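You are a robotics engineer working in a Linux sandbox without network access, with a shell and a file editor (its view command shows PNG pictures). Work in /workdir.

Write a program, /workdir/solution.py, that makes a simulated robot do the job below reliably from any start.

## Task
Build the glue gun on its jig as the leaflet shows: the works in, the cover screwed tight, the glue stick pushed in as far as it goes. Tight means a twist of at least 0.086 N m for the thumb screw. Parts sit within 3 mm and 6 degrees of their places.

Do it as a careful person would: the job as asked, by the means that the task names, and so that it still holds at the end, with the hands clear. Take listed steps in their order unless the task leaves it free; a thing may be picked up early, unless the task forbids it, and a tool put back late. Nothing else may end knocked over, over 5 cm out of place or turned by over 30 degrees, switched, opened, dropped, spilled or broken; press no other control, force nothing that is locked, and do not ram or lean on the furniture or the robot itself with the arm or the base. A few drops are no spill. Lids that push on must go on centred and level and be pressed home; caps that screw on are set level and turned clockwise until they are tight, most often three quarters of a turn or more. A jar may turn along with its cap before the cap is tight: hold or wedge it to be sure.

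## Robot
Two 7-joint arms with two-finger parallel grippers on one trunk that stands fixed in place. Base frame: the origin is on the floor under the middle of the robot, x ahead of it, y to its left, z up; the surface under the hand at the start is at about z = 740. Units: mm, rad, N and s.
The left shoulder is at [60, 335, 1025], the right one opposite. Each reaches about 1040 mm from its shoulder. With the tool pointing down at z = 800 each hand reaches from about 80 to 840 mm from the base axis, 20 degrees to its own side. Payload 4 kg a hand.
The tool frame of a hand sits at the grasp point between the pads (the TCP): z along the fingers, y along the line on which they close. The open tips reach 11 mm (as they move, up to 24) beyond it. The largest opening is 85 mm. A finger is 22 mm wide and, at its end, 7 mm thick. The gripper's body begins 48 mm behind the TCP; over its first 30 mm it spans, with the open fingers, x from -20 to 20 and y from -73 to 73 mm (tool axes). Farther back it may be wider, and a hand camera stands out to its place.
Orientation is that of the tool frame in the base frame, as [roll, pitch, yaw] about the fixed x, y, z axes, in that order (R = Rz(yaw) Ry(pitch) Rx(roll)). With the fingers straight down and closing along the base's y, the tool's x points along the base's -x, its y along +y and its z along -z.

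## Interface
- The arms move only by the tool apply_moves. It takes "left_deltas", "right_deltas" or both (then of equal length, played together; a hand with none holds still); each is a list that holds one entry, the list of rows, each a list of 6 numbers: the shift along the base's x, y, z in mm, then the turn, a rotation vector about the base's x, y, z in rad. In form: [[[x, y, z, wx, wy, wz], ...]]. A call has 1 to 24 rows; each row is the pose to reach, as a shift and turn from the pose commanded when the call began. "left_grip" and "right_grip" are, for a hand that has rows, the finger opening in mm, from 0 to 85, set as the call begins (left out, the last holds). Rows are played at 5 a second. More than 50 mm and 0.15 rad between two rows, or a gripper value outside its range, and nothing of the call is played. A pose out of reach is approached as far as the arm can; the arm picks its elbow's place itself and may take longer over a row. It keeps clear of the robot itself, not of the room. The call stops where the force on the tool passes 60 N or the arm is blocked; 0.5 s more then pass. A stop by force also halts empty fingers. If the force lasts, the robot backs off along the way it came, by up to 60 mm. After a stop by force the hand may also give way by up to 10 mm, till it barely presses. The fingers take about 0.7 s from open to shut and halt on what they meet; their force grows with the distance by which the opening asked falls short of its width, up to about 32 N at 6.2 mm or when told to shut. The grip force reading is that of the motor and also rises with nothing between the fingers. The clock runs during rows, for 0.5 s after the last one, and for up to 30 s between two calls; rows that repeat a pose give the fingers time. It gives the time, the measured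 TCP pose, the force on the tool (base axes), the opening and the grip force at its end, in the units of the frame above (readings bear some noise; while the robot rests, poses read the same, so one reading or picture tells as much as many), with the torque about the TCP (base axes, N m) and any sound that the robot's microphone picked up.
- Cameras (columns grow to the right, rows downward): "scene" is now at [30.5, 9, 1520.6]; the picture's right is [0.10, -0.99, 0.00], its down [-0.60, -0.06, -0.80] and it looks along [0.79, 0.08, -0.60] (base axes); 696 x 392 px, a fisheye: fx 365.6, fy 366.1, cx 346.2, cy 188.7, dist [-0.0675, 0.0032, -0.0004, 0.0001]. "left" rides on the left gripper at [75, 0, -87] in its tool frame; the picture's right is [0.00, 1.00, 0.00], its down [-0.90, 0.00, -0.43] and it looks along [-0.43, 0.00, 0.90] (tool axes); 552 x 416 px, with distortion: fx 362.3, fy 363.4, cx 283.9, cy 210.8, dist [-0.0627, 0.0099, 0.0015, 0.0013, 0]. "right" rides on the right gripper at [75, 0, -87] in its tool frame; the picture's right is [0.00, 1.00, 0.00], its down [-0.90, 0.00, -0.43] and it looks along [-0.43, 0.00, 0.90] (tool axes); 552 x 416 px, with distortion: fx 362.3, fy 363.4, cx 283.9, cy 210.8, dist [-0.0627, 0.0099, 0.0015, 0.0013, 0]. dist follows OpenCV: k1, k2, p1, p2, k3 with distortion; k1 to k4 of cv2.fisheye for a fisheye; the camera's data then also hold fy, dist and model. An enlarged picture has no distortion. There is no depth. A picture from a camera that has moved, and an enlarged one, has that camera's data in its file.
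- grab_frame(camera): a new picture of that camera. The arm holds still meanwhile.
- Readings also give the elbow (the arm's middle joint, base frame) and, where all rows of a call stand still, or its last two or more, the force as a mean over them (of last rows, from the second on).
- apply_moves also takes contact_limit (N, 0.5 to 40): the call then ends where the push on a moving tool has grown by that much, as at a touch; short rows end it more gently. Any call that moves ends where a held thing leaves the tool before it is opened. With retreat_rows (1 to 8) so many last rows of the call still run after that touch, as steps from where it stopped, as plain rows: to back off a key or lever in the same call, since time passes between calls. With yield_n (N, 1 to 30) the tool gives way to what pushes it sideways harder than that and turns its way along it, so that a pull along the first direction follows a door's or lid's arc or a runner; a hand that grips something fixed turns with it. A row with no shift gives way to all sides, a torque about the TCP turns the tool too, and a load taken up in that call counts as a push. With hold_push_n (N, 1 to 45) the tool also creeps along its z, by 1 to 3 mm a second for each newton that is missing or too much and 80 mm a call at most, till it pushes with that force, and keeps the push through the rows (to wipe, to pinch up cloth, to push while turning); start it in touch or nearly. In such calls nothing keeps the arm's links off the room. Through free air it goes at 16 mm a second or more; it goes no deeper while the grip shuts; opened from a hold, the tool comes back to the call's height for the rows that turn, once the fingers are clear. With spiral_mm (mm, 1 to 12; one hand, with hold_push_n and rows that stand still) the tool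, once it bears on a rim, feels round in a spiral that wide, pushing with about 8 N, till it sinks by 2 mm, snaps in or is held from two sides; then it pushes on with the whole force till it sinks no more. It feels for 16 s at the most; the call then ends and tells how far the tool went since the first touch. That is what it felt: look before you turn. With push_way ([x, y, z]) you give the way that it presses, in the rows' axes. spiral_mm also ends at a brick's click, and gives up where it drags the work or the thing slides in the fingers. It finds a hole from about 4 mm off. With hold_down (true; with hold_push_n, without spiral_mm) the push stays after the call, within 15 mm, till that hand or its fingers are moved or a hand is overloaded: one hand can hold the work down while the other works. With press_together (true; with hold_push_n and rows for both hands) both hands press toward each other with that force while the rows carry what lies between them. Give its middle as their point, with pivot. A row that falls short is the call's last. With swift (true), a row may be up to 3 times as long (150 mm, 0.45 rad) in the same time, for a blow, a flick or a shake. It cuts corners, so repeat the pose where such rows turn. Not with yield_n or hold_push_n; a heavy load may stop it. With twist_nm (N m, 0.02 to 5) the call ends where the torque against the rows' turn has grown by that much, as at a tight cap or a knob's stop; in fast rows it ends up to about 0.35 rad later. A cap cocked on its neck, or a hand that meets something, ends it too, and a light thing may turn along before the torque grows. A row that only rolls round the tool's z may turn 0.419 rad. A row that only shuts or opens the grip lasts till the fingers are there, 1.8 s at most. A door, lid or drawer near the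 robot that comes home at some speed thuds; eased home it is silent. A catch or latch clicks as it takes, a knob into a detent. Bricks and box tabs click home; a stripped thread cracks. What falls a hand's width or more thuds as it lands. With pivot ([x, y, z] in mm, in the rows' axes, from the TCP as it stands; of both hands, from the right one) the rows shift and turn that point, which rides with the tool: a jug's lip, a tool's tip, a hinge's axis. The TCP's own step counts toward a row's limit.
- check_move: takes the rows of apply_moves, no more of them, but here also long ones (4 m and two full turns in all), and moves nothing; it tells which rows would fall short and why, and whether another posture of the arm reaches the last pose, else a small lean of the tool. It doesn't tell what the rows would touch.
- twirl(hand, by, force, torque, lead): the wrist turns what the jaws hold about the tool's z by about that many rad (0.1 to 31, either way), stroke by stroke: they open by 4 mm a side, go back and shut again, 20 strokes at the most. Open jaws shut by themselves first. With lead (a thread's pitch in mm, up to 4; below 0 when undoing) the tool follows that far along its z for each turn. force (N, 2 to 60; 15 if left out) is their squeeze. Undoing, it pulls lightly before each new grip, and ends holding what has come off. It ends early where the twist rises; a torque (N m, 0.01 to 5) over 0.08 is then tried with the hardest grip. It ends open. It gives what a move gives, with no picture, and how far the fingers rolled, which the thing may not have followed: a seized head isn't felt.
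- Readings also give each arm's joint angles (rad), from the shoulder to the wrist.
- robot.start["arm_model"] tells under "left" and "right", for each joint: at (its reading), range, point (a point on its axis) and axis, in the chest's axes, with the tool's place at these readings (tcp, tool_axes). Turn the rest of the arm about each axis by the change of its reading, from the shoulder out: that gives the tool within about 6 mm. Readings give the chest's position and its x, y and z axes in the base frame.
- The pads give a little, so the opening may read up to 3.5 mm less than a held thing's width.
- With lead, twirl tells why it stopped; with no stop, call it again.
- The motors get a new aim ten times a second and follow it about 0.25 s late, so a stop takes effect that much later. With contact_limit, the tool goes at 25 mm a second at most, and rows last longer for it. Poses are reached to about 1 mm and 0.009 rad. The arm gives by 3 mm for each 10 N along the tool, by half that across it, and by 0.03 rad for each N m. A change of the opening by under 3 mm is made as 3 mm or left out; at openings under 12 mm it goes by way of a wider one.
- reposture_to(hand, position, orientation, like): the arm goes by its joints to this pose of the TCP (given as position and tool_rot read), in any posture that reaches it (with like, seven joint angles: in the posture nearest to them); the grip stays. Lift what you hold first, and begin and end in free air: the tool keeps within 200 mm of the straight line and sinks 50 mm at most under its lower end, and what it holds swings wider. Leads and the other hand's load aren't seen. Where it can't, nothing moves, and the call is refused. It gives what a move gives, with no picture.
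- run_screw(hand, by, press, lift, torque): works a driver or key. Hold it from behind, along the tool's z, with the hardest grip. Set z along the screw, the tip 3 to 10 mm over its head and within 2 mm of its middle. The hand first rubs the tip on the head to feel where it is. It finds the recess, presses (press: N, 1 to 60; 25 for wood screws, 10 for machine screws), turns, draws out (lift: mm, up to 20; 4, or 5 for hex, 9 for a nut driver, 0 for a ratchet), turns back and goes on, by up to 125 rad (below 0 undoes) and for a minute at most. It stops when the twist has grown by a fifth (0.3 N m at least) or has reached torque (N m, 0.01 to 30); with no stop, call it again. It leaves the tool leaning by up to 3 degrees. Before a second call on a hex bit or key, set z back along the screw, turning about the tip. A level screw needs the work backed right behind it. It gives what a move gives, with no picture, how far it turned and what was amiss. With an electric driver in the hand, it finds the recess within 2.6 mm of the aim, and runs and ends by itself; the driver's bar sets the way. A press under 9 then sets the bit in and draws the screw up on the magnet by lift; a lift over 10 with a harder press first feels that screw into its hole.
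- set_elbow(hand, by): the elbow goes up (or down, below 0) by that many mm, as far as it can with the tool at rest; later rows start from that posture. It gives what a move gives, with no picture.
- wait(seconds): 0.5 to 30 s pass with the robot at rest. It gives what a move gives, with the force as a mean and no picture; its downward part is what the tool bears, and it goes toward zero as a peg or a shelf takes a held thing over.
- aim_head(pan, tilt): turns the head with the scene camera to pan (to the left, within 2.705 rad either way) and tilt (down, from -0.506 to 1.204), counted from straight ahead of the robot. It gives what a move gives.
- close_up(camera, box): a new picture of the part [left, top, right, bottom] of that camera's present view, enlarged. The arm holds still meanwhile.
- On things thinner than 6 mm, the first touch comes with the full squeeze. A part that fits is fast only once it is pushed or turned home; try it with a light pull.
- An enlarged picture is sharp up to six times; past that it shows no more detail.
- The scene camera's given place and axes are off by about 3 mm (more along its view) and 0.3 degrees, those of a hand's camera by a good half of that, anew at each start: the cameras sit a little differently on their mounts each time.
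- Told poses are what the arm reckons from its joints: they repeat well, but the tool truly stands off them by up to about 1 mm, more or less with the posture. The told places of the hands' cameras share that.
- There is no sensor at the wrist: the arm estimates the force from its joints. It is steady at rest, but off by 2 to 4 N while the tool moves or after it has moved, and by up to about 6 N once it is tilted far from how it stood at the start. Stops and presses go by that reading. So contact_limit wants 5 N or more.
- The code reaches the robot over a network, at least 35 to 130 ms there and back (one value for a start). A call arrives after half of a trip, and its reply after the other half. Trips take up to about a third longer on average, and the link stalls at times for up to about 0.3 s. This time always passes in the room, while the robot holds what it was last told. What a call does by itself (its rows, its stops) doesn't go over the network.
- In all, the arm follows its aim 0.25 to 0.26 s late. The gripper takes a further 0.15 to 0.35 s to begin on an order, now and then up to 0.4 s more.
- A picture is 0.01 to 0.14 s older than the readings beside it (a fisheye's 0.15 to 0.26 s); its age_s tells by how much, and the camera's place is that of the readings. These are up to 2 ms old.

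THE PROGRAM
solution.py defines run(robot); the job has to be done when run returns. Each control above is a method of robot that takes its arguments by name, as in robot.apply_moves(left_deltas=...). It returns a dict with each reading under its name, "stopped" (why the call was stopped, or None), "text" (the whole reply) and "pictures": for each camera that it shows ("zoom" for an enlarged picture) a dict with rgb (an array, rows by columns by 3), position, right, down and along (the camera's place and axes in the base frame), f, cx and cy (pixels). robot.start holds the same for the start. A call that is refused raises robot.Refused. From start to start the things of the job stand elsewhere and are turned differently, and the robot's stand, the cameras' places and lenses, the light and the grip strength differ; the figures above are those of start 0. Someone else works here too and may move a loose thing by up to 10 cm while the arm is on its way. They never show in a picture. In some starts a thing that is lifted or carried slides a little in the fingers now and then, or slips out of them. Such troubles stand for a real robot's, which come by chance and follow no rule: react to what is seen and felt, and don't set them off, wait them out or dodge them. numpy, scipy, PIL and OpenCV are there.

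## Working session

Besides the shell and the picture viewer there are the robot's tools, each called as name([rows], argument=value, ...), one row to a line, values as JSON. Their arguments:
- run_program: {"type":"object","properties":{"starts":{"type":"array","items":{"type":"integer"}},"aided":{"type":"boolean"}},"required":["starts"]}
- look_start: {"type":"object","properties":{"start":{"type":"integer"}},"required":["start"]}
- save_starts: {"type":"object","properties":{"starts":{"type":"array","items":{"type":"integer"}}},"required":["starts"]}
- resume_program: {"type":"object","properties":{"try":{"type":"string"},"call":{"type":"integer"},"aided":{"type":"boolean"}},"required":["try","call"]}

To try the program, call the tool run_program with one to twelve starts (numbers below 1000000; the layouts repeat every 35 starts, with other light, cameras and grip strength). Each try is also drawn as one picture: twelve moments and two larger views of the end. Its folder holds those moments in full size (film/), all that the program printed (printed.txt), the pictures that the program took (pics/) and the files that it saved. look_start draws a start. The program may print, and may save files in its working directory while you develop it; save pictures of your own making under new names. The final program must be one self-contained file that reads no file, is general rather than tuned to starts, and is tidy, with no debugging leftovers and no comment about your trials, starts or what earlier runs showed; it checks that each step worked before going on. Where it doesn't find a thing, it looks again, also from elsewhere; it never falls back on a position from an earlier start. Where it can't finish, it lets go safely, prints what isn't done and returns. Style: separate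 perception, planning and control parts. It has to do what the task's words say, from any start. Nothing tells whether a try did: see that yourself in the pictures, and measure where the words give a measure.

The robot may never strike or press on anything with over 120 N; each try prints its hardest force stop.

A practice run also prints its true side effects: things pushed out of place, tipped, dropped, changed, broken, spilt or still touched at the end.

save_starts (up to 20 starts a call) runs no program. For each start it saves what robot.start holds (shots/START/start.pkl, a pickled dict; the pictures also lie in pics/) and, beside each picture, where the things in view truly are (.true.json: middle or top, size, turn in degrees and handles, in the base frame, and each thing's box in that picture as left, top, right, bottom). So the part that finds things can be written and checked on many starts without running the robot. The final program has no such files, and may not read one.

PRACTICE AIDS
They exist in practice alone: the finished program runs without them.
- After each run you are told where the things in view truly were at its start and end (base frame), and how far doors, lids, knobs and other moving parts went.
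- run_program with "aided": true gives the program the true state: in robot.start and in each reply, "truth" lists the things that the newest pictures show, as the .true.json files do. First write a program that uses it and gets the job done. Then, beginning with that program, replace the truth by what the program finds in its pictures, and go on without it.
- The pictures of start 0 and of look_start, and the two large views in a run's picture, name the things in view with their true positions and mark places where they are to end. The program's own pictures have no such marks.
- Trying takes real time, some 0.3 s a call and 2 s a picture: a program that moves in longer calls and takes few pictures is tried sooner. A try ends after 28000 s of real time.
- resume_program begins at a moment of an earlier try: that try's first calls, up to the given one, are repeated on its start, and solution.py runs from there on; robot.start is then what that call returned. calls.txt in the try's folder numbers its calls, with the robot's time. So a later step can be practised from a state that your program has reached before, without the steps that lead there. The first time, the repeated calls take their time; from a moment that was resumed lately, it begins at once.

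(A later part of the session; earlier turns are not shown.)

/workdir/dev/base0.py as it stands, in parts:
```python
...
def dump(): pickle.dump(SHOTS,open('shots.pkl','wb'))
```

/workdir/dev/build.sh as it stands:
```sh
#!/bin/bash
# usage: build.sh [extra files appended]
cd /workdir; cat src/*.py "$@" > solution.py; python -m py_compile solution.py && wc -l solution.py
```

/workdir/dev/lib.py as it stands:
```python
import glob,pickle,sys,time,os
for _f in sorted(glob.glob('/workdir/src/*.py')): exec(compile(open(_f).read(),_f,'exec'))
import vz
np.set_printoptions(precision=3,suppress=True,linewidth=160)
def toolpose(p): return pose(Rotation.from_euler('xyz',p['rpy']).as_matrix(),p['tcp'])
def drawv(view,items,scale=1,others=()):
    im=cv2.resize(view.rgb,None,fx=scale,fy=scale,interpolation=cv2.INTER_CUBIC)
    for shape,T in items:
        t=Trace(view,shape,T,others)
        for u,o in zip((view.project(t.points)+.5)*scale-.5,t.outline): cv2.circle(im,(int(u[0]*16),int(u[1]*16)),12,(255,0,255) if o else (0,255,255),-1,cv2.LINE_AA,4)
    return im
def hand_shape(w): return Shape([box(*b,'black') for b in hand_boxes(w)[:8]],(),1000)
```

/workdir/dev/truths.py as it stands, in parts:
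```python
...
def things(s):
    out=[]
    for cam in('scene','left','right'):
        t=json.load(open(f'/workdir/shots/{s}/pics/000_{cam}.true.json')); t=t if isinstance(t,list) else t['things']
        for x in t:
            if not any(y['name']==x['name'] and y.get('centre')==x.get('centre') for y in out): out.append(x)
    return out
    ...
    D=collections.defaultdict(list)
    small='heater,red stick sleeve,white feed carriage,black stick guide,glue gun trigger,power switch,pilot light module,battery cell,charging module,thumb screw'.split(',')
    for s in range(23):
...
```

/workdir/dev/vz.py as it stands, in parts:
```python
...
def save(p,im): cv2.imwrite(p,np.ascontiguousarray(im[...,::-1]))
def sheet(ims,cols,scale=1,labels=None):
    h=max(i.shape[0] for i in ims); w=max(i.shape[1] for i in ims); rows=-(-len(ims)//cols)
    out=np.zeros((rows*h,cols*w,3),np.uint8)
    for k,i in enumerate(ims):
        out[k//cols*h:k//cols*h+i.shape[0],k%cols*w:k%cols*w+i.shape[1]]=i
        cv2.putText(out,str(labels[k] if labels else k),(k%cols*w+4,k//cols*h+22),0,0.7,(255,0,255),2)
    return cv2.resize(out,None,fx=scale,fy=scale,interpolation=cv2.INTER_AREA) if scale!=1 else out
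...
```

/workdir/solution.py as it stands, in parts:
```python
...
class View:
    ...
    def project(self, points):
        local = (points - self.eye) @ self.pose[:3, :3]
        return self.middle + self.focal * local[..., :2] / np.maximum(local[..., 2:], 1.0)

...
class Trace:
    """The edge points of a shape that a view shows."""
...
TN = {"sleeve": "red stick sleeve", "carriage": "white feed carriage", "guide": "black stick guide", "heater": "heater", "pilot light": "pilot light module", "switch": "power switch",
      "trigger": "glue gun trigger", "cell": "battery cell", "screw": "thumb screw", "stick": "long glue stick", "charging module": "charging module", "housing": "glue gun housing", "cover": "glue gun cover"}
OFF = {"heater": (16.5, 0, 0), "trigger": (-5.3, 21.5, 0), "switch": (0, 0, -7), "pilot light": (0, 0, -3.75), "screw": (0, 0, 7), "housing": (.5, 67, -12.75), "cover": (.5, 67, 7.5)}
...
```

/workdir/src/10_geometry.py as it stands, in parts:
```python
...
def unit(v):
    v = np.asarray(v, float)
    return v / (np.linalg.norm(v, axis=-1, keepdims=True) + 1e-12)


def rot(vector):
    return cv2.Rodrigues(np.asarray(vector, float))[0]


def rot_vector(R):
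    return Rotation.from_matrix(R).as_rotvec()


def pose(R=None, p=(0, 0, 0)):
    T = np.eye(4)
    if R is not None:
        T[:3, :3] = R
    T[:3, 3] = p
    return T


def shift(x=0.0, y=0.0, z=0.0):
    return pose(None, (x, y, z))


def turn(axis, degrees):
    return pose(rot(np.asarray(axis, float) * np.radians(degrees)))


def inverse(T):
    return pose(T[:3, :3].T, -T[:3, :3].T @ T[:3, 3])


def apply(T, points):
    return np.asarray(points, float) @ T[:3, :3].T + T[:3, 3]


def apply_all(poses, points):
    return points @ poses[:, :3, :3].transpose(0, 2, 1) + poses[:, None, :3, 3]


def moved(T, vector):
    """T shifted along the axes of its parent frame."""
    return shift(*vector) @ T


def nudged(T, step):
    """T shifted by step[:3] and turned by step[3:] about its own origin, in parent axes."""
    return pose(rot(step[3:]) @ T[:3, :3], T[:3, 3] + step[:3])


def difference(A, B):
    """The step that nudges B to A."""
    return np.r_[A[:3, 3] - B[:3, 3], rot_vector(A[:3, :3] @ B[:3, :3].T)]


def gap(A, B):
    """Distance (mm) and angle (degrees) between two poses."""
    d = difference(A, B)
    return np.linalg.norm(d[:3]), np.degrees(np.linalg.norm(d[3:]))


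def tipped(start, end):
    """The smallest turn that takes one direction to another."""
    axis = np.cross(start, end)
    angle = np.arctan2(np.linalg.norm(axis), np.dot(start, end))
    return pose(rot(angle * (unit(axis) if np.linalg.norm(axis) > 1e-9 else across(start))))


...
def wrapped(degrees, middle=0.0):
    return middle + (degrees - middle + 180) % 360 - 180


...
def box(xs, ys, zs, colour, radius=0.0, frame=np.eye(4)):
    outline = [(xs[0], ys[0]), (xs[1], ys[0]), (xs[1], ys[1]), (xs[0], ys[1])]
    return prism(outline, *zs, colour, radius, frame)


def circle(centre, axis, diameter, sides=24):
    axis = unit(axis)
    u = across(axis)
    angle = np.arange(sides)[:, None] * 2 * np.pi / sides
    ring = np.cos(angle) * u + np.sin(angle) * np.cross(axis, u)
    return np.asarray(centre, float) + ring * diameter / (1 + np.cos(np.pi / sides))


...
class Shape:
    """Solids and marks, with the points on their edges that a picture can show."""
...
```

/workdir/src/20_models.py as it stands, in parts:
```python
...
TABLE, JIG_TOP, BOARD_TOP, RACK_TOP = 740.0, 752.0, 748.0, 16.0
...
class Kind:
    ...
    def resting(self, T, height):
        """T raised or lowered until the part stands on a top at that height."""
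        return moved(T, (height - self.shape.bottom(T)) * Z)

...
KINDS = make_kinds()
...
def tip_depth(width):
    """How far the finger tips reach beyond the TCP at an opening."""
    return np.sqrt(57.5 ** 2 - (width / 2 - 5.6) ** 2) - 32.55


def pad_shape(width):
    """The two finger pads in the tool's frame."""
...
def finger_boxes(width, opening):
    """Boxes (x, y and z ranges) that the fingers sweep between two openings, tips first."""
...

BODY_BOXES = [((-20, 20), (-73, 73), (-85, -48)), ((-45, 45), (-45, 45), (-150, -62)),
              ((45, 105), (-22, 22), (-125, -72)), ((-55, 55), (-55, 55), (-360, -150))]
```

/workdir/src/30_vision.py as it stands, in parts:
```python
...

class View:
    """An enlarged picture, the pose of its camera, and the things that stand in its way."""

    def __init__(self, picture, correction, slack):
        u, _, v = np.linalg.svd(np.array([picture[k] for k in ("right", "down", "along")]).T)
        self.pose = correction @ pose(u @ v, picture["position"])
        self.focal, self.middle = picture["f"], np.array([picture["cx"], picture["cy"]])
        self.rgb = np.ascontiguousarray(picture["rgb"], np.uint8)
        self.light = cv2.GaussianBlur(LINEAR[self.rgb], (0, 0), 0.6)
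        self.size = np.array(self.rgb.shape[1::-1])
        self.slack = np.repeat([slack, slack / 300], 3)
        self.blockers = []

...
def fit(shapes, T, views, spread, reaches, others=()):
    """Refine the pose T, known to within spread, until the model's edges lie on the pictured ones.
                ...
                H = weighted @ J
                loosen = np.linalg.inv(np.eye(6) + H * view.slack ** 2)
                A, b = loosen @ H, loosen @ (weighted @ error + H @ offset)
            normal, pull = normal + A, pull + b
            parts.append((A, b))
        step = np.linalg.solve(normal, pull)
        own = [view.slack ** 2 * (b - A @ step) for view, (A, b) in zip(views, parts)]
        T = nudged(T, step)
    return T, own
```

```bash
cd /workdir && cat > src/50_planning.py <<'E'
# ======================================================================================
# Planning: postures, clearances, grasps, transfers and routes
# ======================================================================================

DOWN = np.diag([-1.0, 1.0, -1.0])
CAMERA = np.array([75.0, 0.0, -87.0])
SIGNS = {"left": 1, "right": -1}
UPPER_ARM, FOREARM, WRIST, LONGEST = 420.8, 314.4, 309.5, 722.0
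CRUISE = 812.0


def hand_pose(position, heading, lean=(0.0, 0.0)):
    """The fingers point down, turned by heading (degrees) and then leant by a rotation vector."""
    return pose(rot((*lean, 0)) @ rot(Z * np.radians(heading)) @ DOWN, position)


def attitude(T):
    """The heading and the lean of a hand pose."""
    lean = rot_vector(tipped(-Z, T[:3, 2])[:3, :3])
    level = rot(-lean) @ T[:3, :3] @ DOWN
    return np.degrees(np.arctan2(level[1, 0], level[0, 0])), lean[:2]


def arm_line(side, poses):
    """The vectors from the shoulder to the wrist."""
    return poses[..., :3, 3] - WRIST * poses[..., :3, 2] - (60, 330 * SIGNS[side], 1025)


def posture(side, poses):
    """The arm's stretch and the wrist's roll, bend and twist (degrees) at hand poses."""
    line = arm_line(side, poses)
    stretch, ahead = np.linalg.norm(line, axis=-1, keepdims=True), unit(line)
    up = unit(Z - ahead * ahead[..., 2:])
    swivel = np.radians(25)
    aside = np.cos(swivel) * up + np.sin(swivel) * SIGNS[side] * np.cross(up, ahead)
    along = (UPPER_ARM ** 2 - FOREARM ** 2 + stretch ** 2) / (2 * stretch)
    forearm = unit(line - along * ahead - np.sqrt(np.maximum(UPPER_ARM ** 2 - along ** 2, 1)) * aside)
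    x, y, z = np.einsum("...ij,...i->j...", poses[..., :3, :3], forearm)
    hinges = unit(np.cross(aside, ahead)) * unit(np.cross(forearm, poses[..., :3, 2]))
    angles = np.arctan2(y, x), np.arccos(z.clip(-1, 1)), np.arccos(hinges.sum(-1).clip(-1, 1))
    return stretch[..., 0], *np.degrees(angles)


def strain(side, poses):
    """What it costs the arm to hold the hand poses: infinite beyond its range."""
    stretch, roll, bend, twist = posture(side, poses)
    cost = 0.0
    for value, easy, limit in ((stretch, 690, LONGEST), (-stretch, -380, -280), (abs(roll), 135, 163),
                               (bend, 95, 108), (-bend, -40, -25), (twist, 85, 115)):
        share = np.maximum(value - easy, 0) / (limit - easy)
        cost = cost + np.where(share > 1, np.inf, 3 * share ** 2)
    return cost


def skin(boxes, spacing, length):
    """Points on the front of boxes and on the foremost length of their sides."""
    points = []
    for xs, ys, zs in boxes:
        zs = max(zs[0], zs[1] - length), zs[1]
        ticks = [np.linspace(a, b, int(np.ceil((b - a) / spacing)) + 1) for a, b in (xs, ys, zs)]
        x, y, z = np.meshgrid(*ticks)
        outer = np.isin(x, xs) | (z == zs[1]) | (np.isin(y, ys) & (z == zs[0]))
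        points.append(np.c_[x[outer], y[outer], z[outer]])
    return np.vstack(points)


@lru_cache(maxsize=None)
def hand_skin(width, opening):
    """Points on the finger tips, and on the rest of the hand."""
    boxes = finger_boxes(width, opening)
    return (np.vstack([skin(boxes[:2], 2.8, 14), skin(boxes[2:6], 4.0, 8)]),
            np.vstack([skin(boxes[6:], 14, 14), skin(BODY_BOXES[:3], 24, 48),
                       skin(BODY_BOXES[3:], 55, 110)]))


class Ground:
    """How high the things on the table reach, mapped for several safety margins."""

    MARGINS, CORNER, CELL, CELLS = (0.3, 1.5, 4.0, 8.0), np.array([200, -650]), 0.5, (1400, 2600)

    def __init__(self, things, leaflet):
        self.leaflet = leaflet
        bodies = [(apply(T, s.corners), s.radius) for shape, T in things for s in shape.solids]
        bodies.sort(key=lambda body: body[0][:, 2].max() + body[1])
        ring = circle((0, 0, 0), Z, 2, 12)[:, :2]
        self.maps = []
        for margin in self.MARGINS:
            heights = np.full(self.CELLS[::-1], TABLE + margin, np.float32)
            for corners, radius in bodies:
                grown = (corners[:, None, :2] + ring * (radius + margin)).reshape(-1, 2)
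                hull = cv2.convexHull(np.round((grown - self.CORNER) / self.CELL).astype(np.int32))
                cv2.fillConvexPoly(heights, hull, corners[:, 2].max() + radius + margin)
            self.maps.append(heights)

    def cells(self, points):
        x, y = (np.clip((points[..., i] - self.CORNER[i]) / self.CELL + 0.5, 0, self.CELLS[i] - 1)
                .astype(np.int32) for i in (0, 1))
        return y * self.CELLS[0] + x

    def leeway(self, points):
        """How far the last axis of points stays in front of the leaflet."""
        return ((points - self.leaflet[:3, 3]) @ self.leaflet[:3, 2]).min(-1)

    def cramp(self, poses, width, opening):
        """What it costs that the hand comes near things: infinite where it would touch them."""
        cost = np.zeros(len(poses))
        for outline, prices in zip(hand_skin(width, opening),
                                   ((np.inf, 3.0, 0.8, 0.2), (np.inf, np.inf, 6.0, 2.0))):
            for first in range(0, len(poses), 1000):
                points = apply_all(poses[first:first + 1000], outline)
                cells, part = self.cells(points), cost[first:first + 1000]
                for heights, price in zip(self.maps, prices):
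                    part[(points[..., 2] < heights.take(cells)).any(1)] += price
                part += np.interp(self.leeway(points), (7.9, 8, 25), (np.inf, 4, 0))
        return np.nan_to_num(cost, nan=np.inf, posinf=np.inf)


Grasps = namedtuple("Grasps", "poses widths costs")


@lru_cache(maxsize=None)
def grasps_of(kind):
    """The hand poses, in a part's frame, that hold it; those on a small patch cost more."""
    poses, widths, costs = [], [], []
    ticks = np.array(list(itertools.product(np.linspace(-1, 1, 13), [0], np.linspace(-1, 1, 13))))
    for grip, angle in itertools.product(kind.grips, range(0, 360, 5)):
        frame = grip.frame @ turn(Y, angle)
        patch = apply(turn(Y, -angle), ticks * (grip.patch[0], 0, grip.patch[1]))
        body = apply(inverse(frame), kind.shape.points)
        wide = body[abs(body[:, 1]) > grip.width / 2 + 0.5]
        for bite, aside in itertools.product((3, 4.5, 6, 8, 11, 14), (0, 3.5, -3.5, 7, -7, 10, -10)):
            tip = patch[:, 2].min() + bite
            held = patch[(patch[:, 2] <= tip) & (abs(patch[:, 0] - aside) <= 11)]
            if len(held) < 12 or tip - held[:, 2].min() < 2.5 or tip - body[:, 2].min() > 55:
                continue
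            if ((wide[:, 2] < tip + 0.8) & (abs(wide[:, 0] - aside) < 11.8)).any():
                continue
            spread = np.linalg.norm(held.std(0))
            inset = min(tip - held[:, 2].mean(), 11 - abs(held[:, 0].mean() - aside))
            for flip in (0, 180):
                poses.append(frame @ shift(aside, 0, tip - tip_depth(grip.width)) @ turn(Z, flip))
                widths.append(grip.width)
                costs.append((3 / spread) ** 2 + (2.5 / inset) ** 2 + abs(aside) / 14)
    poses = np.array(poses)
    fingerprint = (kind.symmetries[:, None] @ poses * np.log(np.arange(2, 18)).reshape(4, 4))
    distinct = np.unique(fingerprint.sum((2, 3)).min(0).round(5), return_index=True)[1]
    return Grasps(poses[distinct], np.array(widths)[distinct], np.array(costs)[distinct])


def pick_opening(width):
    return max(width + 7, 14.0)


def release_opening(width):
    return max(width + 4, 12.5)


def holding_costs(kind, places, ground, final, shunned):
    """The cost, by arm, symmetry and grasp, of holding a part at all of the places."""
    grasps = grasps_of(kind)
    total = np.zeros((len(SIGNS), len(kind.symmetries), len(grasps.poses)))
    for T in places:
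        poses = (T @ kind.symmetries)[:, None] @ grasps.poses
        tilt = np.degrees(np.arccos(np.clip(-poses[..., 2, 2], -1, 1)))
        slant = np.degrees(np.arcsin(np.clip(abs(poses[..., 2, 1]), 0, 1)))
        total += np.where((tilt < 57) & (slant < 46),
                          (tilt / (22 if final else 40)) ** 2 + (slant / 18) ** 2, np.inf)
        for side, costs in zip(SIGNS, total):
            left = np.isfinite(costs)
            costs[left] += strain(side, shift(z=20) @ poses[left])
            for failed in shunned[side]:
                costs[(abs(poses - failed) < np.c_[np.full((4, 3), 0.3), [25] * 4]).all((2, 3))] += 12
        for width in np.unique(grasps.widths):
            left = np.isfinite(total).any(0) & (grasps.widths == width)
            opening = release_opening(width) if final else pick_opening(width)
            total[:, left] += ground.cramp(poses[left], width, opening)
    return total


# The part stands at start, the hand holds it by grasp (in its frame) and takes it to end.
Transfer = namedtuple("Transfer", "side width grasp start end final cost")


def plan_transfer(kind, T, goal, stages, ground, busy_side, shunned):
    """The best first move towards a goal (a list of poses), by way of at most two stages."""
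    grasps, detour = grasps_of(kind), 9.0
    take = holding_costs(kind, [T], ground, False, shunned)
    first = take.min(1) + grasps.costs + np.array([[1.0 * (side != busy_side)] for side in SIGNS])
    ends = [(goal[-1], holding_costs(kind, goal, ground, True, shunned), 0.0)]
    if (first + ends[0][1].min(1)).min() > 1.6 * detour and stages:
        tables = [holding_costs(kind, [S], ground, False, shunned).astype(np.float32) for S in stages]
        held = np.array([table.min(1) for table in tables])
        last = (held + grasps.costs + ends[0][1].min(1)).min((1, 2)) + detour
        between = np.array([(held + grasps.costs + row).min((1, 2)) for row in held]) + detour
        ends += zip(stages, tables, np.minimum(last, (between + last).min(1)))
    totals = np.array([first + table.min(1) + onward for _, table, onward in ends])
    if not np.isfinite(totals.min()):
        return None
    end, arm, g = np.unravel_index(totals.argmin(), totals.shape)
    place, table, _ = ends[end]
    return Transfer(list(SIGNS)[arm], grasps.widths[g], grasps.poses[g],
                    T @ kind.symmetries[take[arm, :, g].argmin()],
                    place @ kind.symmetries[table[arm, :, g].argmin()], end == 0, totals.min())


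def table_stages(kind, others):
    """Poses on a free spot of the table in which a part can be set down and gripped anew."""
    spots = np.array(list(itertools.product((340, 380, 420), range(-200, 201, 50), [0])), float)
    room = np.linalg.norm(spots[:, None, :2] - others[:, :2], axis=2).min(1)
    spot = spots[np.argmax(np.minimum(room, 140) - 0.2 * np.linalg.norm(spots - (400, 0, 0), axis=1))]
    return [kind.resting(shift(*spot) @ turn(Z, yaw) @ rest @ shift(*-kind.shape.centre), TABLE)
            for rest in kind.rests for yaw in range(0, 360, 45)]


def plan_view(side, start, point, distance, eyes, ground):
    """A hand pose near start that shows the point from another side than the earlier eyes do."""
    outward = np.cross(unit(arm_line(side, hand_pose(point, 0)) * (1, 1, 0)), Z)[:2]
    poses = []
    for heading, lean, angle in itertools.product(range(0, 360, 15), np.radians([-15, 0, 15, 30]),
                                                  np.radians([18, 28, 38])):
        T = hand_pose((0, 0, 0), heading, lean * outward)
        sight = CAMERA + distance * np.array([-np.sin(angle), 0, np.cos(angle)])
        poses.append(moved(T, point - apply(T, sight)))
    poses = np.array(poses)
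    rays = unit(poses[:, :3, :3] @ CAMERA + poses[:, :3, 3] - point)
    points = apply_all(poses, np.vstack(hand_skin(85, 85)))
    cost = strain(side, poses) + ((np.degrees(np.arccos(rays[:, 2])) - 30) / 12) ** 2
    cost += abs(posture(side, poses)[1] - posture(side, start)[1]) / 90 + 8 * (1 + poses[:, 2, 2])
    for eye in eyes:
        apart = np.degrees(np.arccos(np.clip(rays @ unit(eye - point), -1, 1)))
        cost += (np.maximum(42 - apart, 0) / 10) ** 2
    cost[(points[..., 2].min(1) < CRUISE - 10) | (ground.leeway(points) < 20)] = np.inf
    return poses[cost.argmin()], cost.min()


def line(start, goal, step):
    """Evenly spaced poses on the straight way to the goal."""
    way = difference(goal, start)
    count = int(np.ceil(max(np.linalg.norm(way[:3]) / step, np.linalg.norm(way[3:]) / 0.135, 0.1)))
    return [nudged(start, way * (i + 1) / count) for i in range(count)]


def swing(side, roll, start, goal):
    """Poses from start to goal, turning whichever way keeps the wrist's roll in its range."""
    ends = [np.r_[T[:3, 3], np.hstack(attitude(T))] for T in (start, goal)]
    options = []
    for extra in (0, 360, -360):
        change = ends[1] - ends[0]
        change[3] = wrapped(change[3]) + extra
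        angle = abs(np.radians(change[3])) + np.linalg.norm(change[4:])
        count = int(np.ceil(max(np.linalg.norm(change[:3]) / 42, angle / 0.13, 0.1)))
        states = ends[0] + change * np.linspace(0, 1, count + 1)[:, None]
        poses = np.array([hand_pose(s[:3], s[3], s[4:]) for s in states])
        rolls = np.unwrap(np.r_[roll, posture(side, poses)[1]], period=360)
        options.append((max(abs(rolls[-1]), 180) + 0.1 * abs(change[3]), poses))
    return min(options, key=lambda option: option[0])[1]


def plan_route(side, roll, start, goal, outline, ground):
    """Poses that lead up, across and down; outline has points of the hand and of its load."""
    def cleared(T):
        T = moved(T, Z * max(0, CRUISE - apply(T, outline)[:, 2].min()))
        T = moved(T, ground.leaflet[:3, 2] * (1, 1, 0) * max(0, 15 - ground.leeway(apply(T, outline))))
        reach = arm_line(side, T)
        return moved(T, -unit(reach * (1, 1, 0)) * max(0, np.linalg.norm(reach) - LONGEST))

    corners = [start, *map(cleared, swing(side, roll, cleared(start), cleared(goal))), goal]
    return [T for A, B in zip(corners, corners[1:]) if max(gap(A, B)) > 1e-3
            for T in line(A, B, 48)] + [goal]
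E
cat > src/60_control.py <<'E'
# ======================================================================================
# Control: the cameras and the arms
# ======================================================================================


class Camera:
    def __init__(self, robot, name):
        self.robot, self.name = robot, name
        self.lens = robot.start["pictures"][name]
        self.size = np.array(self.lens["rgb"].shape[1::-1])

    def pixel_of(self, point, T):
        """Where a point lies in the plain picture when the camera stands at T, and its scale."""
        lens, local = self.lens, apply(inverse(T), point)
        ray = local[:2] / max(local[2], 1.0)
        radius = np.linalg.norm(ray) + 1e-9
        if lens["model"] == "fisheye":
            angle = np.arctan(radius)
            ray *= angle / radius * np.polyval([*lens["dist"][::-1], 1], angle ** 2)
        else:
            ray *= np.polyval([*lens["dist"][1::-1], 1], min(radius, 1) ** 2)
        place = ray * (lens["f"], lens["fy"]) + (lens["cx"], lens["cy"])
        return place, lens["f"] / np.linalg.norm(local)

    def close_up(self, centre, radius, T, aspect):
        place, scale = self.pixel_of(centre, T)
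        half = np.minimum(max(34, radius * scale) * np.array([aspect, 1]), self.size / 2 - 1)
        place = np.clip(place, half, self.size - 1 - half)
        frame = [int(value) for value in np.r_[place - half, place + half].round()]
        return self.robot.close_up(camera=self.name, box=frame)["pictures"]["zoom"]


class Head(Camera):
    def __init__(self, robot):
        super().__init__(robot, "scene")
        robot.aim_head(pan=0.0, tilt=0.85)
        self.pose = camera_pose(robot.grab_frame(camera="scene")["pictures"]["scene"])
        self.correction = np.eye(4)

    def look(self, centre, radius):
        return View(self.close_up(centre, radius, self.pose, 1.0), self.correction, 1.5)


class Arm(Camera):
    """An arm with its gripper and camera. aim is the pose that the robot was last told."""

    def __init__(self, robot, side):
        super().__init__(robot, side)
        self.side = side
        self.read(robot.start)
        self.aim, self.samples = self.pose, 6
        self.mount = inverse(self.pose) @ camera_pose(self.lens)
        self.correction = np.eye(4)
        self.load = np.zeros((0, 3))

    def read(self, reply):
        turned = Rotation.from_euler("xyz", reply[self.side + "_tool_rot"]).as_matrix()
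        self.pose = pose(turned, reply[self.side + "_position"])
        self.width = reply[self.side + "_width"]
        self.force = np.array(reply[self.side + "_wrist_force"])
        self.roll = -SIGNS[self.side] * np.degrees(reply[self.side + "_joint angles"][6])
        return reply["stopped"]

    def play(self, rows, grip=None, **options):
        options[self.side + "_deltas"] = [np.asarray(rows, float).tolist()]
        if grip is not None:
            options[self.side + "_grip"] = float(min(grip, 85))
        return self.read(self.robot.apply_moves(**options))

    def follow(self, poses, grip=None, free=False, **options):
        """Pass through the poses; returns why the robot stopped short, if it did."""
        for first in range(0, len(poses), 22):
            part, before = poses[first:first + 22], self.aim
            stopped = self.play([difference(T, before) for T in part], grip, **options)
            self.aim = part[-1]
            distance, angle = gap(self.pose, self.aim)
            if stopped and "row's line" in stopped:
                passed = [T for A, B in zip([before, *part], part) for T in line(A, B, 0.1)]
                self.aim = min(passed, key=lambda T: np.hypot(*gap(T, self.pose)))
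                self.samples = min(self.samples, 4)
            elif stopped or max(distance, 2 * angle) > (4 if free else 10):
                self.aim, self.samples = self.pose, 1
            elif free and part[-1] is poses[-1]:
                self.samples = min(self.samples + 1, 12)
                self.aim = nudged(self.aim, difference(self.pose, self.aim) / self.samples)
            if stopped:
                return stopped
        return None

    def move(self, goal, step=20.0, **options):
        """Go straight to the goal."""
        return self.follow(line(self.aim, goal, step) + [goal], **options)

    def touch(self, goal, force, step=3.0):
        """Go straight towards the goal until something pushes back; returns whether it did."""
        return bool(self.follow(line(self.aim, goal, step), contact_limit=force))

    def travel(self, goal, ground, grip=None):
        """Go to the goal over everything on the table; returns whether the hand got there."""
        for _ in range(2):
            outline = np.vstack([*hand_skin(0, 85), self.load])
            route = plan_route(self.side, self.roll, self.aim, goal, outline, ground)
            if self.follow(route, grip, free=True):
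                return False
            distance, angle = gap(self.pose, goal)
            if distance < 4 and angle < 2:
                return True
        return False

    def jaws(self, width):
        self.play([np.zeros(6)], width)
        return self.width

    def look(self, centre, radius):
        picture = self.close_up(centre, radius, self.pose @ self.mount, self.size[0] / self.size[1])
        view = View(picture, self.pose @ self.correction @ inverse(self.pose), 0.2)
        view.blockers = [(finger_shape(round(self.width)), self.pose, 0.5)]
        return view

    def calibrate(self):
        """Find out from the finger tips how the camera really sits on the hand."""
        views, shapes = [], []
        for width in (44, 22):
            shapes.append(pad_shape(self.jaws(width)))
            view = self.look(apply(self.pose, 12 * Z), width / 2 + 8)
            view.pose, view.slack, view.blockers = inverse(self.pose) @ view.pose, view.slack / 20, []
            views.append(view)
        reaches = (4, 4, 3, 3, 2, 2, 1.5, 1, 1, 0.5, 0.5, 0.3, 0.3)
        self.correction = inverse(fit(shapes, np.eye(4), views, [3] * 3 + [0.002] * 3, reaches))
E
python - <<'E'
import re
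p='/workdir/src/30_vision.py'; s=open(p).read()
s=s.replace('''class View:''','''def camera_pose(picture):
    u, _, v = np.linalg.svd(np.array([picture[k] for k in ("right", "down", "along")]).T)
    return pose(u @ v, picture["position"])


class View:''')
s=s.replace('''        u, _, v = np.linalg.svd(np.array([picture[k] for k in ("right", "down", "along")]).T)
        self.pose = correction @ pose(u @ v, picture["position"])
''','''        self.pose = correction @ camera_pose(picture)
''')
s=s.replace("    return T, own\n","    return T\n")
open(p,'w').write(s)
p='/workdir/src/20_models.py'; s=open(p).read()
s=s.replace('''BODY_BOXES =''','''@lru_cache(maxsize=None)
def finger_shape(width):
    return Shape([box(*sides, "black") for sides in finger_boxes(width, width)], (), 1000)


BODY_BOXES =''')
open(p,'w').write(s)
p='/workdir/dev/lib.py'; s=open(p).read()
s=s[:s.index('def hand_shape')]
open(p,'w').write(s)
E
cat > /tmp/t1.py <<'E'
import sys; sys.path.insert(0,'/workdir/dev')
t0=__import__('time').time()
exec(open('/workdir/dev/lib.py').read())
print('load',time.time()-t0)
for n,k in KINDS.items():
    t=time.time(); g=grasps_of(k); print(n,len(g.poses),np.unique(g.widths),g.costs.min().round(2),np.median(g.costs).round(2),round(time.time()-t,2))
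print([len(p) for p in hand_skin(18,25)])
for s in range(0,23,4):
    st=pickle.load(open(f'/workdir/shots/{s}/start.pkl','rb'))
    for side in SIGNS:
        T=pose(Rotation.from_euler('xyz',st[side+'_tool_rot']).as_matrix(),st[side+'_position']); q=np.degrees(st[side+'_joint angles'])
        print(s,side,np.array(posture(side,T)).round(),(-SIGNS[side]*q[6]).round(),q[5].round(),q[4].round())
E
python /tmp/t1.py
```

```text
load 0.4753761291503906
sleeve 4053 [18 20] 0.32 1.63 0.54
heater 2300 [20] 0.28 1.45 0.14
guide 3956 [18 20 22] 0.28 1.57 0.5
carriage 4016 [16 20 22] 0.28 1.63 0.51
pilot light 2879 [11] 0.32 1.97 0.2
switch 7609 [ 7 12 18] 0.33 2.23 0.55
trigger 15944 [13.  18.  56.6] 0.33 2.37 0.52
charging module 4193 [10 18 20] 0.3 1.87 0.52
cell 1064 [18] 0.25 1.98 0.18
cover 1296 [42.5] 0.3 1.6 0.07
screw 2999 [16] 1.73 3.5 0.2
stick 1690 [7] 0.28 1.9 0.14
[422, 250]
0 left [ 561. -151.   85.   19.] -163.0 82.0 7.0
0 right [573. 146.  83.  20.] 142.0 84.0 25.0
4 left [ 534. -145.   74.   22.] -132.0 81.0 38.0
4 right [542. 149.  80.  20.] 147.0 80.0 23.0
8 left [ 531. -149.   77.   20.] -139.0 83.0 33.0
8 right [568. 142.  78.  22.] 145.0 77.0 19.0
12 left [ 568. -152.   87.   18.] -141.0 92.0 31.0
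12 right [560. 144.  79.  21.] 143.0 79.0 24.0
16 left [ 593. -140.   81.   21.] -140.0 82.0 23.0
16 right [522. 139.  82.  18.] 147.0 81.0 12.0
20 left [ 537. -139.   85.   18.] -152.0 82.0 6.0
20 right [551. 143.  75.  22.] 142.0 75.0 23.0
```

```bash
cd /workdir && python - <<'E'
p='/workdir/src/50_planning.py'; s=open(p).read()
s=s.replace('''                part += np.interp(self.leeway(points), (7.9, 8, 25), (np.inf, 4, 0))
        return np.nan_to_num(cost, nan=np.inf, posinf=np.inf)
''','''                leeway = self.leeway(points)
                part += np.where(leeway < 8, np.inf, np.interp(leeway, (8, 25), (4, 0)))
        return cost
''')
open(p,'w').write(s)
import sys; sys.path.insert(0,'dev'); import truths, numpy as np
small='heater,red stick sleeve,white feed carriage,black stick guide,glue gun trigger,power switch,pilot light module,battery cell,charging module'.split(',')
A=[];B=[];C=[]
for s in range(23):
    T=truths.things(s); h=[x for x in T if x['name']=='glue gun housing']
    if not h: print('no housing',s); continue
    j=np.array(h[0]['centre'])+(5,8,0)
    A+=[np.array(x['centre'])-j for x in T if x['name'] in small]; B+=[np.array(x['centre'])-j for x in T if x['name']=='thumb screw']; C+=[np.r_[np.array(x['centre'])-j,x['yaw']] for x in T if x['name']=='glue gun cover']
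for D in (A,B,C): D=np.array(D); print(D.min(0),D.max(0))
E
cat > dev/x_common.py <<'E'
import pickle, time
np.set_printoptions(precision=2, suppress=True, linewidth=170)
TN = {"sleeve": "red stick sleeve", "carriage": "white feed carriage", "guide": "black stick guide", "heater": "heater", "pilot light": "pilot light module", "switch": "power switch",
      "trigger": "glue gun trigger", "cell": "battery cell", "screw": "thumb screw", "stick": "long glue stick", "charging module": "charging module", "housing": "glue gun housing", "cover": "glue gun cover"}
PIC = []
def note(view, items, tag):
    im = view.rgb.copy()
    for shape, T in items:
        t = Trace(view, shape, T)
        for u, o in zip(view.project(t.points), t.outline): cv2.circle(im, (int(u[0] * 16), int(u[1] * 16)), 12, (255, 0, 255) if o else (0, 255, 255), -1, cv2.LINE_AA, 4)
    cv2.putText(im, tag, (5, 20), 0, .7, (255, 0, 0), 2)
    cv2.imwrite("n%03d.jpg" % len(PIC), im[..., ::-1]); PIC.append(tag)
def d6(A, B): return difference(A, B) * [1, 1, 1, 57.3, 57.3, 57.3]
def tail(r): return [l for l in r["text"].split("\n") if not l.startswith(("left", "right", "time", "chest", "head"))]
E
cat > dev/y1.py <<'E'
def run(robot):
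    t0 = time.time(); REC = []; JOINTS = []
    def keep(view, tag, arm=None):
        REC.append(dict(tag=tag, pose=view.pose, focal=view.focal, middle=view.middle, png=cv2.imencode(".png", view.rgb)[1], cam=arm.side if arm else "scene", hand=arm.pose if arm else None, width=arm.width if arm else None)); return view
    class Spy:
        def __getattr__(self, n):
            f = getattr(robot, n)
            if not callable(f): return f
            def g(**k):
                r = f(**k); self.last = r
                for x in r.get("truth", ()):
                    if not any(y["name"] == x["name"] and y.get("centre") == x.get("centre") for y in truth): truth.append(x)
                return r
            return g
    truth = list(robot.start["truth"]); spy = Spy()
    arms = {s: Arm(spy, s) for s in SIGNS}; far = shift(1000, 0, 740) @ turn(Y, -70); ground = Ground([], far)
    park = {s: hand_pose((380, 430 * g, 1040), 65 * g) for s, g in SIGNS.items()}
    for s, a in arms.items(): print(s, a.travel(park[s], ground), a.roll)
    head = Head(spy); keep(head.look(np.array([620, 0, 750.]), 560), "wide")
    h = [x for x in truth if x["name"] == TN["housing"]][0]; j = np.array([h["centre"][0] + 5, h["centre"][1] + 8, 752.])
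    for y in (-375, -125, 125, 375): keep(head.look(j + (-40, y, 0), 160), "tile")
    for y in (-260, 0, 230): keep(head.look(j + (0, y, 0), 180), "board")
    keep(head.look(j + (220, 0, 60), 300), "leaflet")
    ground = Ground([], shift(j[0] + 160, 0, 740) @ turn(Y, -70))
    for s, a in arms.items():
        look = a.look; a.look = lambda c, r, a=a, look=look: keep(look(c, r), "cal", a); a.calibrate(); del a.look; print(s, "mount", d6(a.correction, np.eye(4)))
    items = [x for x in truth if x["name"] in TN.values() and "centre" in x]; items.sort(key=lambda x: -x["centre"][1]); side = "left"
    print("items", len(items), "t", round(spy.last.get("time", 0)), round(time.time() - t0))
    for x in items:
        name = [k for k, v in TN.items() if v == x["name"]][0]; p = np.array(x["centre"], float); eyes = []
        big = name in ("housing", "cover", "stick"); radius = 115 if big else 50; distance = 230 if big else 180
        costs = {s: plan_view(s, a.aim, p, distance, [], ground)[1] + 2 * (s != side) for s, a in arms.items()}; best = min(costs, key=costs.get)
        if best != side: arms[side].travel(park[side], ground); side = best
        a = arms[side]
        for k in range(2):
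            T, c = plan_view(side, a.aim, p, distance, eyes, ground); ok = np.isfinite(c) and a.travel(T, ground, 85)
            JOINTS.append((side, a.pose, spy.last.get(side + "_joint angles"), spy.last.get(side + "_elbow")))
            if not ok: print("short", name, side, c, d6(a.pose, T), np.array(posture(side, T)), np.degrees(JOINTS[-1][2]).round())
            t = spy.last.get("time"); eyes.append(keep(a.look(p, radius), name, a).eye); REC[-1]["centre"] = p
    arms[side].travel(park[side], ground)
    print("done", round(spy.last["time"]), round(time.time() - t0), "clock", time.strftime("%H:%M:%S", time.gmtime(t0)), time.strftime("%H:%M:%S", time.gmtime()))
    pickle.dump(dict(views=REC, truth=truth, joints=JOINTS), open("data.pkl", "wb"))
E
dev/build.sh dev/x_common.py dev/y1.py; python -c "import ast;ast.parse(open('/workdir/solution.py').read())"
```

```text
no housing 2
no housing 3
no housing 4
no housing 5
no housing 6
no housing 8
no housing 14
no housing 15
no housing 16
no housing 18
no housing 21
no housing 22
[-191.   86.  -20.] [138. 363.  -3.]
[-175. -366.  -17.] [  70. -124.   -4.]
[ -31. -263.  -10.  -91.] [  -2. -256.  -10.  -87.]
1069 solution.py
```

run_program(starts=[0,19,15], aided=true)

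```text
start 0: the program ran to its end; ended at 126 s after 85 calls; force stops 0; side effects: none; picture: runs/030_start0/film.png
truly, at the start (base frame, mm): heater middle [777.0, 152.0, 758.0], turned 60.0 degrees; red stick sleeve middle [744.0, 289.0, 758.0], turned 174.0 degrees; white feed carriage middle [750.0, 231.0, 758.0], turned 49.0 degrees; black stick guide middle [696.0, 171.0, 758.0], turned 14.0 degrees; glue gun trigger middle [534.0, 192.0, 748.0], turned -168.0 degrees; power switch middle [616.0, 318.0, 746.0], turned -149.0 degrees; pilot light module middle [779.0, 288.0, 761.0], turned 73.0 degrees; battery cell middle [515.0, 66.0, 749.0], turned 125.0 degrees; charging module middle [573.0, 304.0, 745.0], turned 164.0 degrees; glue gun cover middle [666.0, -279.0, 755.0], turned -90.0 degrees; long glue stick middle [799.0, -275.0, 763.0], turned -90.0 degrees; thumb screw middle [588.0, -172.0, 749.0], turned 166.0 degrees; thumb screw middle [593.0, -245.0, 761.0], turned -90.0 degrees; thumb screw middle [547.0, -279.0, 748.0], turned -144.0 degrees; right gun parts board middle [688.0, -275.0, 752.0], turned -90.0 degrees; glue gun housing middle [673.0, -28.0, 765.0], turned -90.0 degrees
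truly, at the end (base frame, mm): heater middle [777.0, 152.0, 758.0], turned 60.0 degrees; red stick sleeve middle [744.0, 289.0, 758.0], turned 174.0 degrees; white feed carriage middle [750.0, 231.0, 758.0], turned 49.0 degrees; black stick guide middle [696.0, 171.0, 758.0], turned 14.0 degrees; glue gun trigger middle [534.0, 192.0, 748.0], turned -168.0 degrees; power switch middle [616.0, 318.0, 746.0], turned -149.0 degrees; pilot light module middle [779.0, 288.0, 761.0], turned 73.0 degrees; battery cell middle [515.0, 66.0, 749.0], turned 125.0 degrees; charging module middle [573.0, 304.0, 745.0], turned 164.0 degrees; glue gun cover middle [666.0, -279.0, 755.0], turned -90.0 degrees; long glue stick middle [799.0, -275.0, 763.0], turned -90.0 degrees; thumb screw middle [593.0, -245.0, 761.0], turned -90.0 degrees; thumb screw middle [547.0, -279.0, 748.0], turned -144.0 degrees; denim shorts middle [647.0, 564.0, 773.0], its own corners (two of the hem, then the upper outer ends) [[637.0, 518.0, 741.0], [767.0, 527.0, 741.0], [765.0, 632.0, 746.0], [617.0, 657.0, 742.0]], the middle of its top edge [723.0, 584.0, 741.0], 18% lying open; right gun parts board middle [688.0, -275.0, 752.0], turned -90.0 degrees
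left True -132.1813633366809
right True 127.08203896001659
left mount [ 1.89 -1.49 -4.31  0.07 -0.01  0.17]
right mount [-0.32  1.58  2.83  0.11 -0.06  0.01]
items 15 t 0 18
done 126 99 clock 04:25:46 04:27:25

start 19: the program ran to its end; ended at 121 s after 85 calls; force stops 0; side effects: none; picture: runs/030_start19/film.png
truly, at the start (base frame, mm): heater middle [783.0, 45.0, 758.0], turned 132.0 degrees; red stick sleeve middle [649.0, 213.0, 749.0], turned 66.0 degrees; white feed carriage middle [716.0, 126.0, 758.0], turned 87.0 degrees; black stick guide middle [689.0, 8.0, 751.0], turned 136.0 degrees; glue gun trigger middle [627.0, 12.0, 749.0], turned 3.0 degrees; power switch middle [787.0, 162.0, 762.0], turned -118.0 degrees; pilot light module middle [684.0, 154.0, 761.0], turned 136.0 degrees; battery cell middle [487.0, 135.0, 749.0], turned 145.0 degrees; charging module middle [571.0, 199.0, 753.0], turned -99.0 degrees; glue gun cover middle [666.0, -378.0, 755.0], turned -90.0 degrees; long glue stick middle [799.0, -375.0, 763.0], turned -90.0 degrees; thumb screw middle [593.0, -300.0, 761.0], turned -90.0 degrees; thumb screw middle [593.0, -345.0, 761.0], turned -90.0 degrees; thumb screw middle [537.0, -394.0, 748.0], turned -160.0 degrees; left gun parts board middle [678.0, 110.0, 748.0], turned -90.0 degrees; glue gun housing middle [673.0, -127.0, 765.0], turned -90.0 degrees
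truly, at the end (base frame, mm): heater middle [783.0, 45.0, 758.0], turned 132.0 degrees; red stick sleeve middle [649.0, 213.0, 749.0], turned 66.0 degrees; white feed carriage middle [716.0, 126.0, 758.0], turned 87.0 degrees; glue gun trigger middle [627.0, 12.0, 749.0], turned 3.0 degrees; power switch middle [787.0, 162.0, 762.0], turned -118.0 degrees; pilot light module middle [684.0, 154.0, 761.0], turned 136.0 degrees; battery cell middle [487.0, 135.0, 749.0], turned 145.0 degrees; charging module middle [571.0, 199.0, 753.0], turned -99.0 degrees; glue gun cover middle [666.0, -378.0, 755.0], turned -90.0 degrees; long glue stick middle [799.0, -375.0, 763.0], turned -90.0 degrees; thumb screw middle [593.0, -300.0, 761.0], turned -90.0 degrees; thumb screw middle [593.0, -345.0, 761.0], turned -90.0 degrees; thumb screw middle [537.0, -394.0, 748.0], turned -160.0 degrees; denim shorts middle [647.0, 464.0, 773.0], its own corners (two of the hem, then the upper outer ends) [[637.0, 419.0, 741.0], [767.0, 427.0, 741.0], [765.0, 532.0, 746.0], [617.0, 557.0, 742.0]], the middle of its top edge [723.0, 484.0, 741.0], 18% lying open; right gun parts board middle [688.0, -375.0, 752.0], turned -90.0 degrees
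left True -129.0873912429745
right True 125.99341914926802
left mount [-1.13  1.14 -0.54  0.09 -0.01  0.11]
right mount [ 1.95  0.68  3.78 -0.1  -0.02  0.08]
items 15 t 0 17
done 121 97 clock 04:25:46 04:27:23

start 15: the program ran to its end; ended at 117 s after 83 calls; force stops 0; side effects: none; picture: runs/030_start15/film.png
truly, at the start (base frame, mm): heater middle [733.0, 188.0, 758.0], turned -138.0 degrees; red stick sleeve middle [629.0, 208.0, 758.0], turned -22.0 degrees; white feed carriage middle [721.0, 60.0, 748.0], turned 56.0 degrees; black stick guide middle [650.0, 105.0, 758.0], turned -90.0 degrees; glue gun trigger middle [515.0, 127.0, 754.0], turned -58.0 degrees; power switch middle [523.0, 228.0, 762.0], turned 101.0 degrees; pilot light module middle [574.0, 213.0, 761.0], turned -120.0 degrees; battery cell middle [466.0, 58.0, 749.0], turned -121.0 degrees; charging module middle [675.0, 257.0, 750.0], turned 101.0 degrees; glue gun cover middle [616.0, -328.0, 755.0], turned -90.0 degrees; long glue stick middle [749.0, -325.0, 763.0], turned -90.0 degrees; thumb screw middle [585.0, -214.0, 751.0], turned -95.0 degrees; thumb screw middle [704.0, -202.0, 751.0], turned 49.0 degrees; thumb screw middle [472.0, -341.0, 748.0], turned 83.0 degrees; left gun parts board middle [628.0, 160.0, 748.0], turned -90.0 degrees; right gun parts board middle [638.0, -325.0, 752.0], turned -90.0 degrees
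truly, at the end (base frame, mm): heater middle [733.0, 188.0, 758.0], turned -138.0 degrees; red stick sleeve middle [629.0, 208.0, 758.0], turned -22.0 degrees; white feed carriage middle [721.0, 60.0, 748.0], turned 56.0 degrees; black stick guide middle [650.0, 105.0, 758.0], turned -90.0 degrees; glue gun trigger middle [515.0, 127.0, 754.0], turned -58.0 degrees; power switch middle [523.0, 228.0, 762.0], turned 101.0 degrees; pilot light module middle [574.0, 213.0, 761.0], turned -120.0 degrees; battery cell middle [466.0, 58.0, 749.0], turned -121.0 degrees; charging module middle [675.0, 257.0, 750.0], turned 101.0 degrees; glue gun cover middle [616.0, -328.0, 755.0], turned -90.0 degrees; long glue stick middle [749.0, -325.0, 763.0], turned -90.0 degrees; thumb screw middle [585.0, -214.0, 751.0], turned -95.0 degrees; thumb screw middle [472.0, -341.0, 748.0], turned 83.0 degrees; denim shorts middle [597.0, 514.0, 773.0], its own corners (two of the hem, then the upper outer ends) [[587.0, 468.0, 741.0], [717.0, 477.0, 741.0], [715.0, 582.0, 746.0], [567.0, 607.0, 742.0]], the middle of its top edge [673.0, 534.0, 741.0], 18% lying open; right gun parts board middle [638.0, -325.0, 752.0], turned -90.0 degrees
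left True -129.88953215615763
right True 120.8940947726037
left mount [-0.4  -1.2   1.65  0.05  0.02  0.04]
right mount [ 0.59  1.12  4.1  -0.15  0.03 -0.08]
items 15 t 0 18
done 117 93 clock 04:25:46 04:27:19
```

```bash
cd /workdir && cat >> dev/lib.py <<'E'
TN = {"sleeve": "red stick sleeve", "carriage": "white feed carriage", "guide": "black stick guide", "heater": "heater", "pilot light": "pilot light module", "switch": "power switch",
      "trigger": "glue gun trigger", "cell": "battery cell", "screw": "thumb screw", "stick": "long glue stick", "charging module": "charging module", "housing": "glue gun housing", "cover": "glue gun cover"}
def mkview(r):
    P=r['pose']; v=View(dict(right=P[:3,0],down=P[:3,1],along=P[:3,2],position=P[:3,3],f=r['focal'],cx=r['middle'][0],cy=r['middle'][1],rgb=cv2.imdecode(r['png'],1)),np.eye(4),1.5 if r['cam']=='scene' else .2)
    if r['cam']!='scene' and r['tag']!='cal': v.blockers=[(finger_shape(round(r['width'])),r['hand'],.5)]
    v.tag,v.cam,v.centre=r['tag'],r['cam'],r.get('centre'); return v
def datafiles(): return {int(f.split('_start')[1].split('/')[0]):f for f in sorted(glob.glob('/workdir/runs/*/data.pkl'))}
def load(s):
    d=pickle.load(open(datafiles()[s],'rb')); return [mkview(r) for r in d['views']],d['truth']
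def d6(A, B): return difference(A, B) * [1, 1, 1, 57.3, 57.3, 57.3]
E
cat > /tmp/t2.py <<'E'
exec(open('/workdir/dev/lib.py').read())
V,T=load(int(sys.argv[1]))
vz.save('/tmp/a.png',vz.sheet([v.rgb for v in V if v.cam=='scene'][:9],3,.72))
vz.save('/tmp/b.png',vz.sheet([v.rgb for v in V if v.cam!='scene'],6,.6))
print([x for x in T if x['name'] not in TN.values()])
E
python /tmp/t2.py 19
```

```text
Traceback (most recent call last):
  File "/tmp/t2.py", line 1, in <module>
    exec(open('/workdir/dev/lib.py').read())
    ~~~~^^^^^^^^^^^^^^^^^^^^^^^^^^^^^^^^^^^^
  File "<string>", line 3, in <module>
ModuleNotFoundError: No module named 'vz'
```

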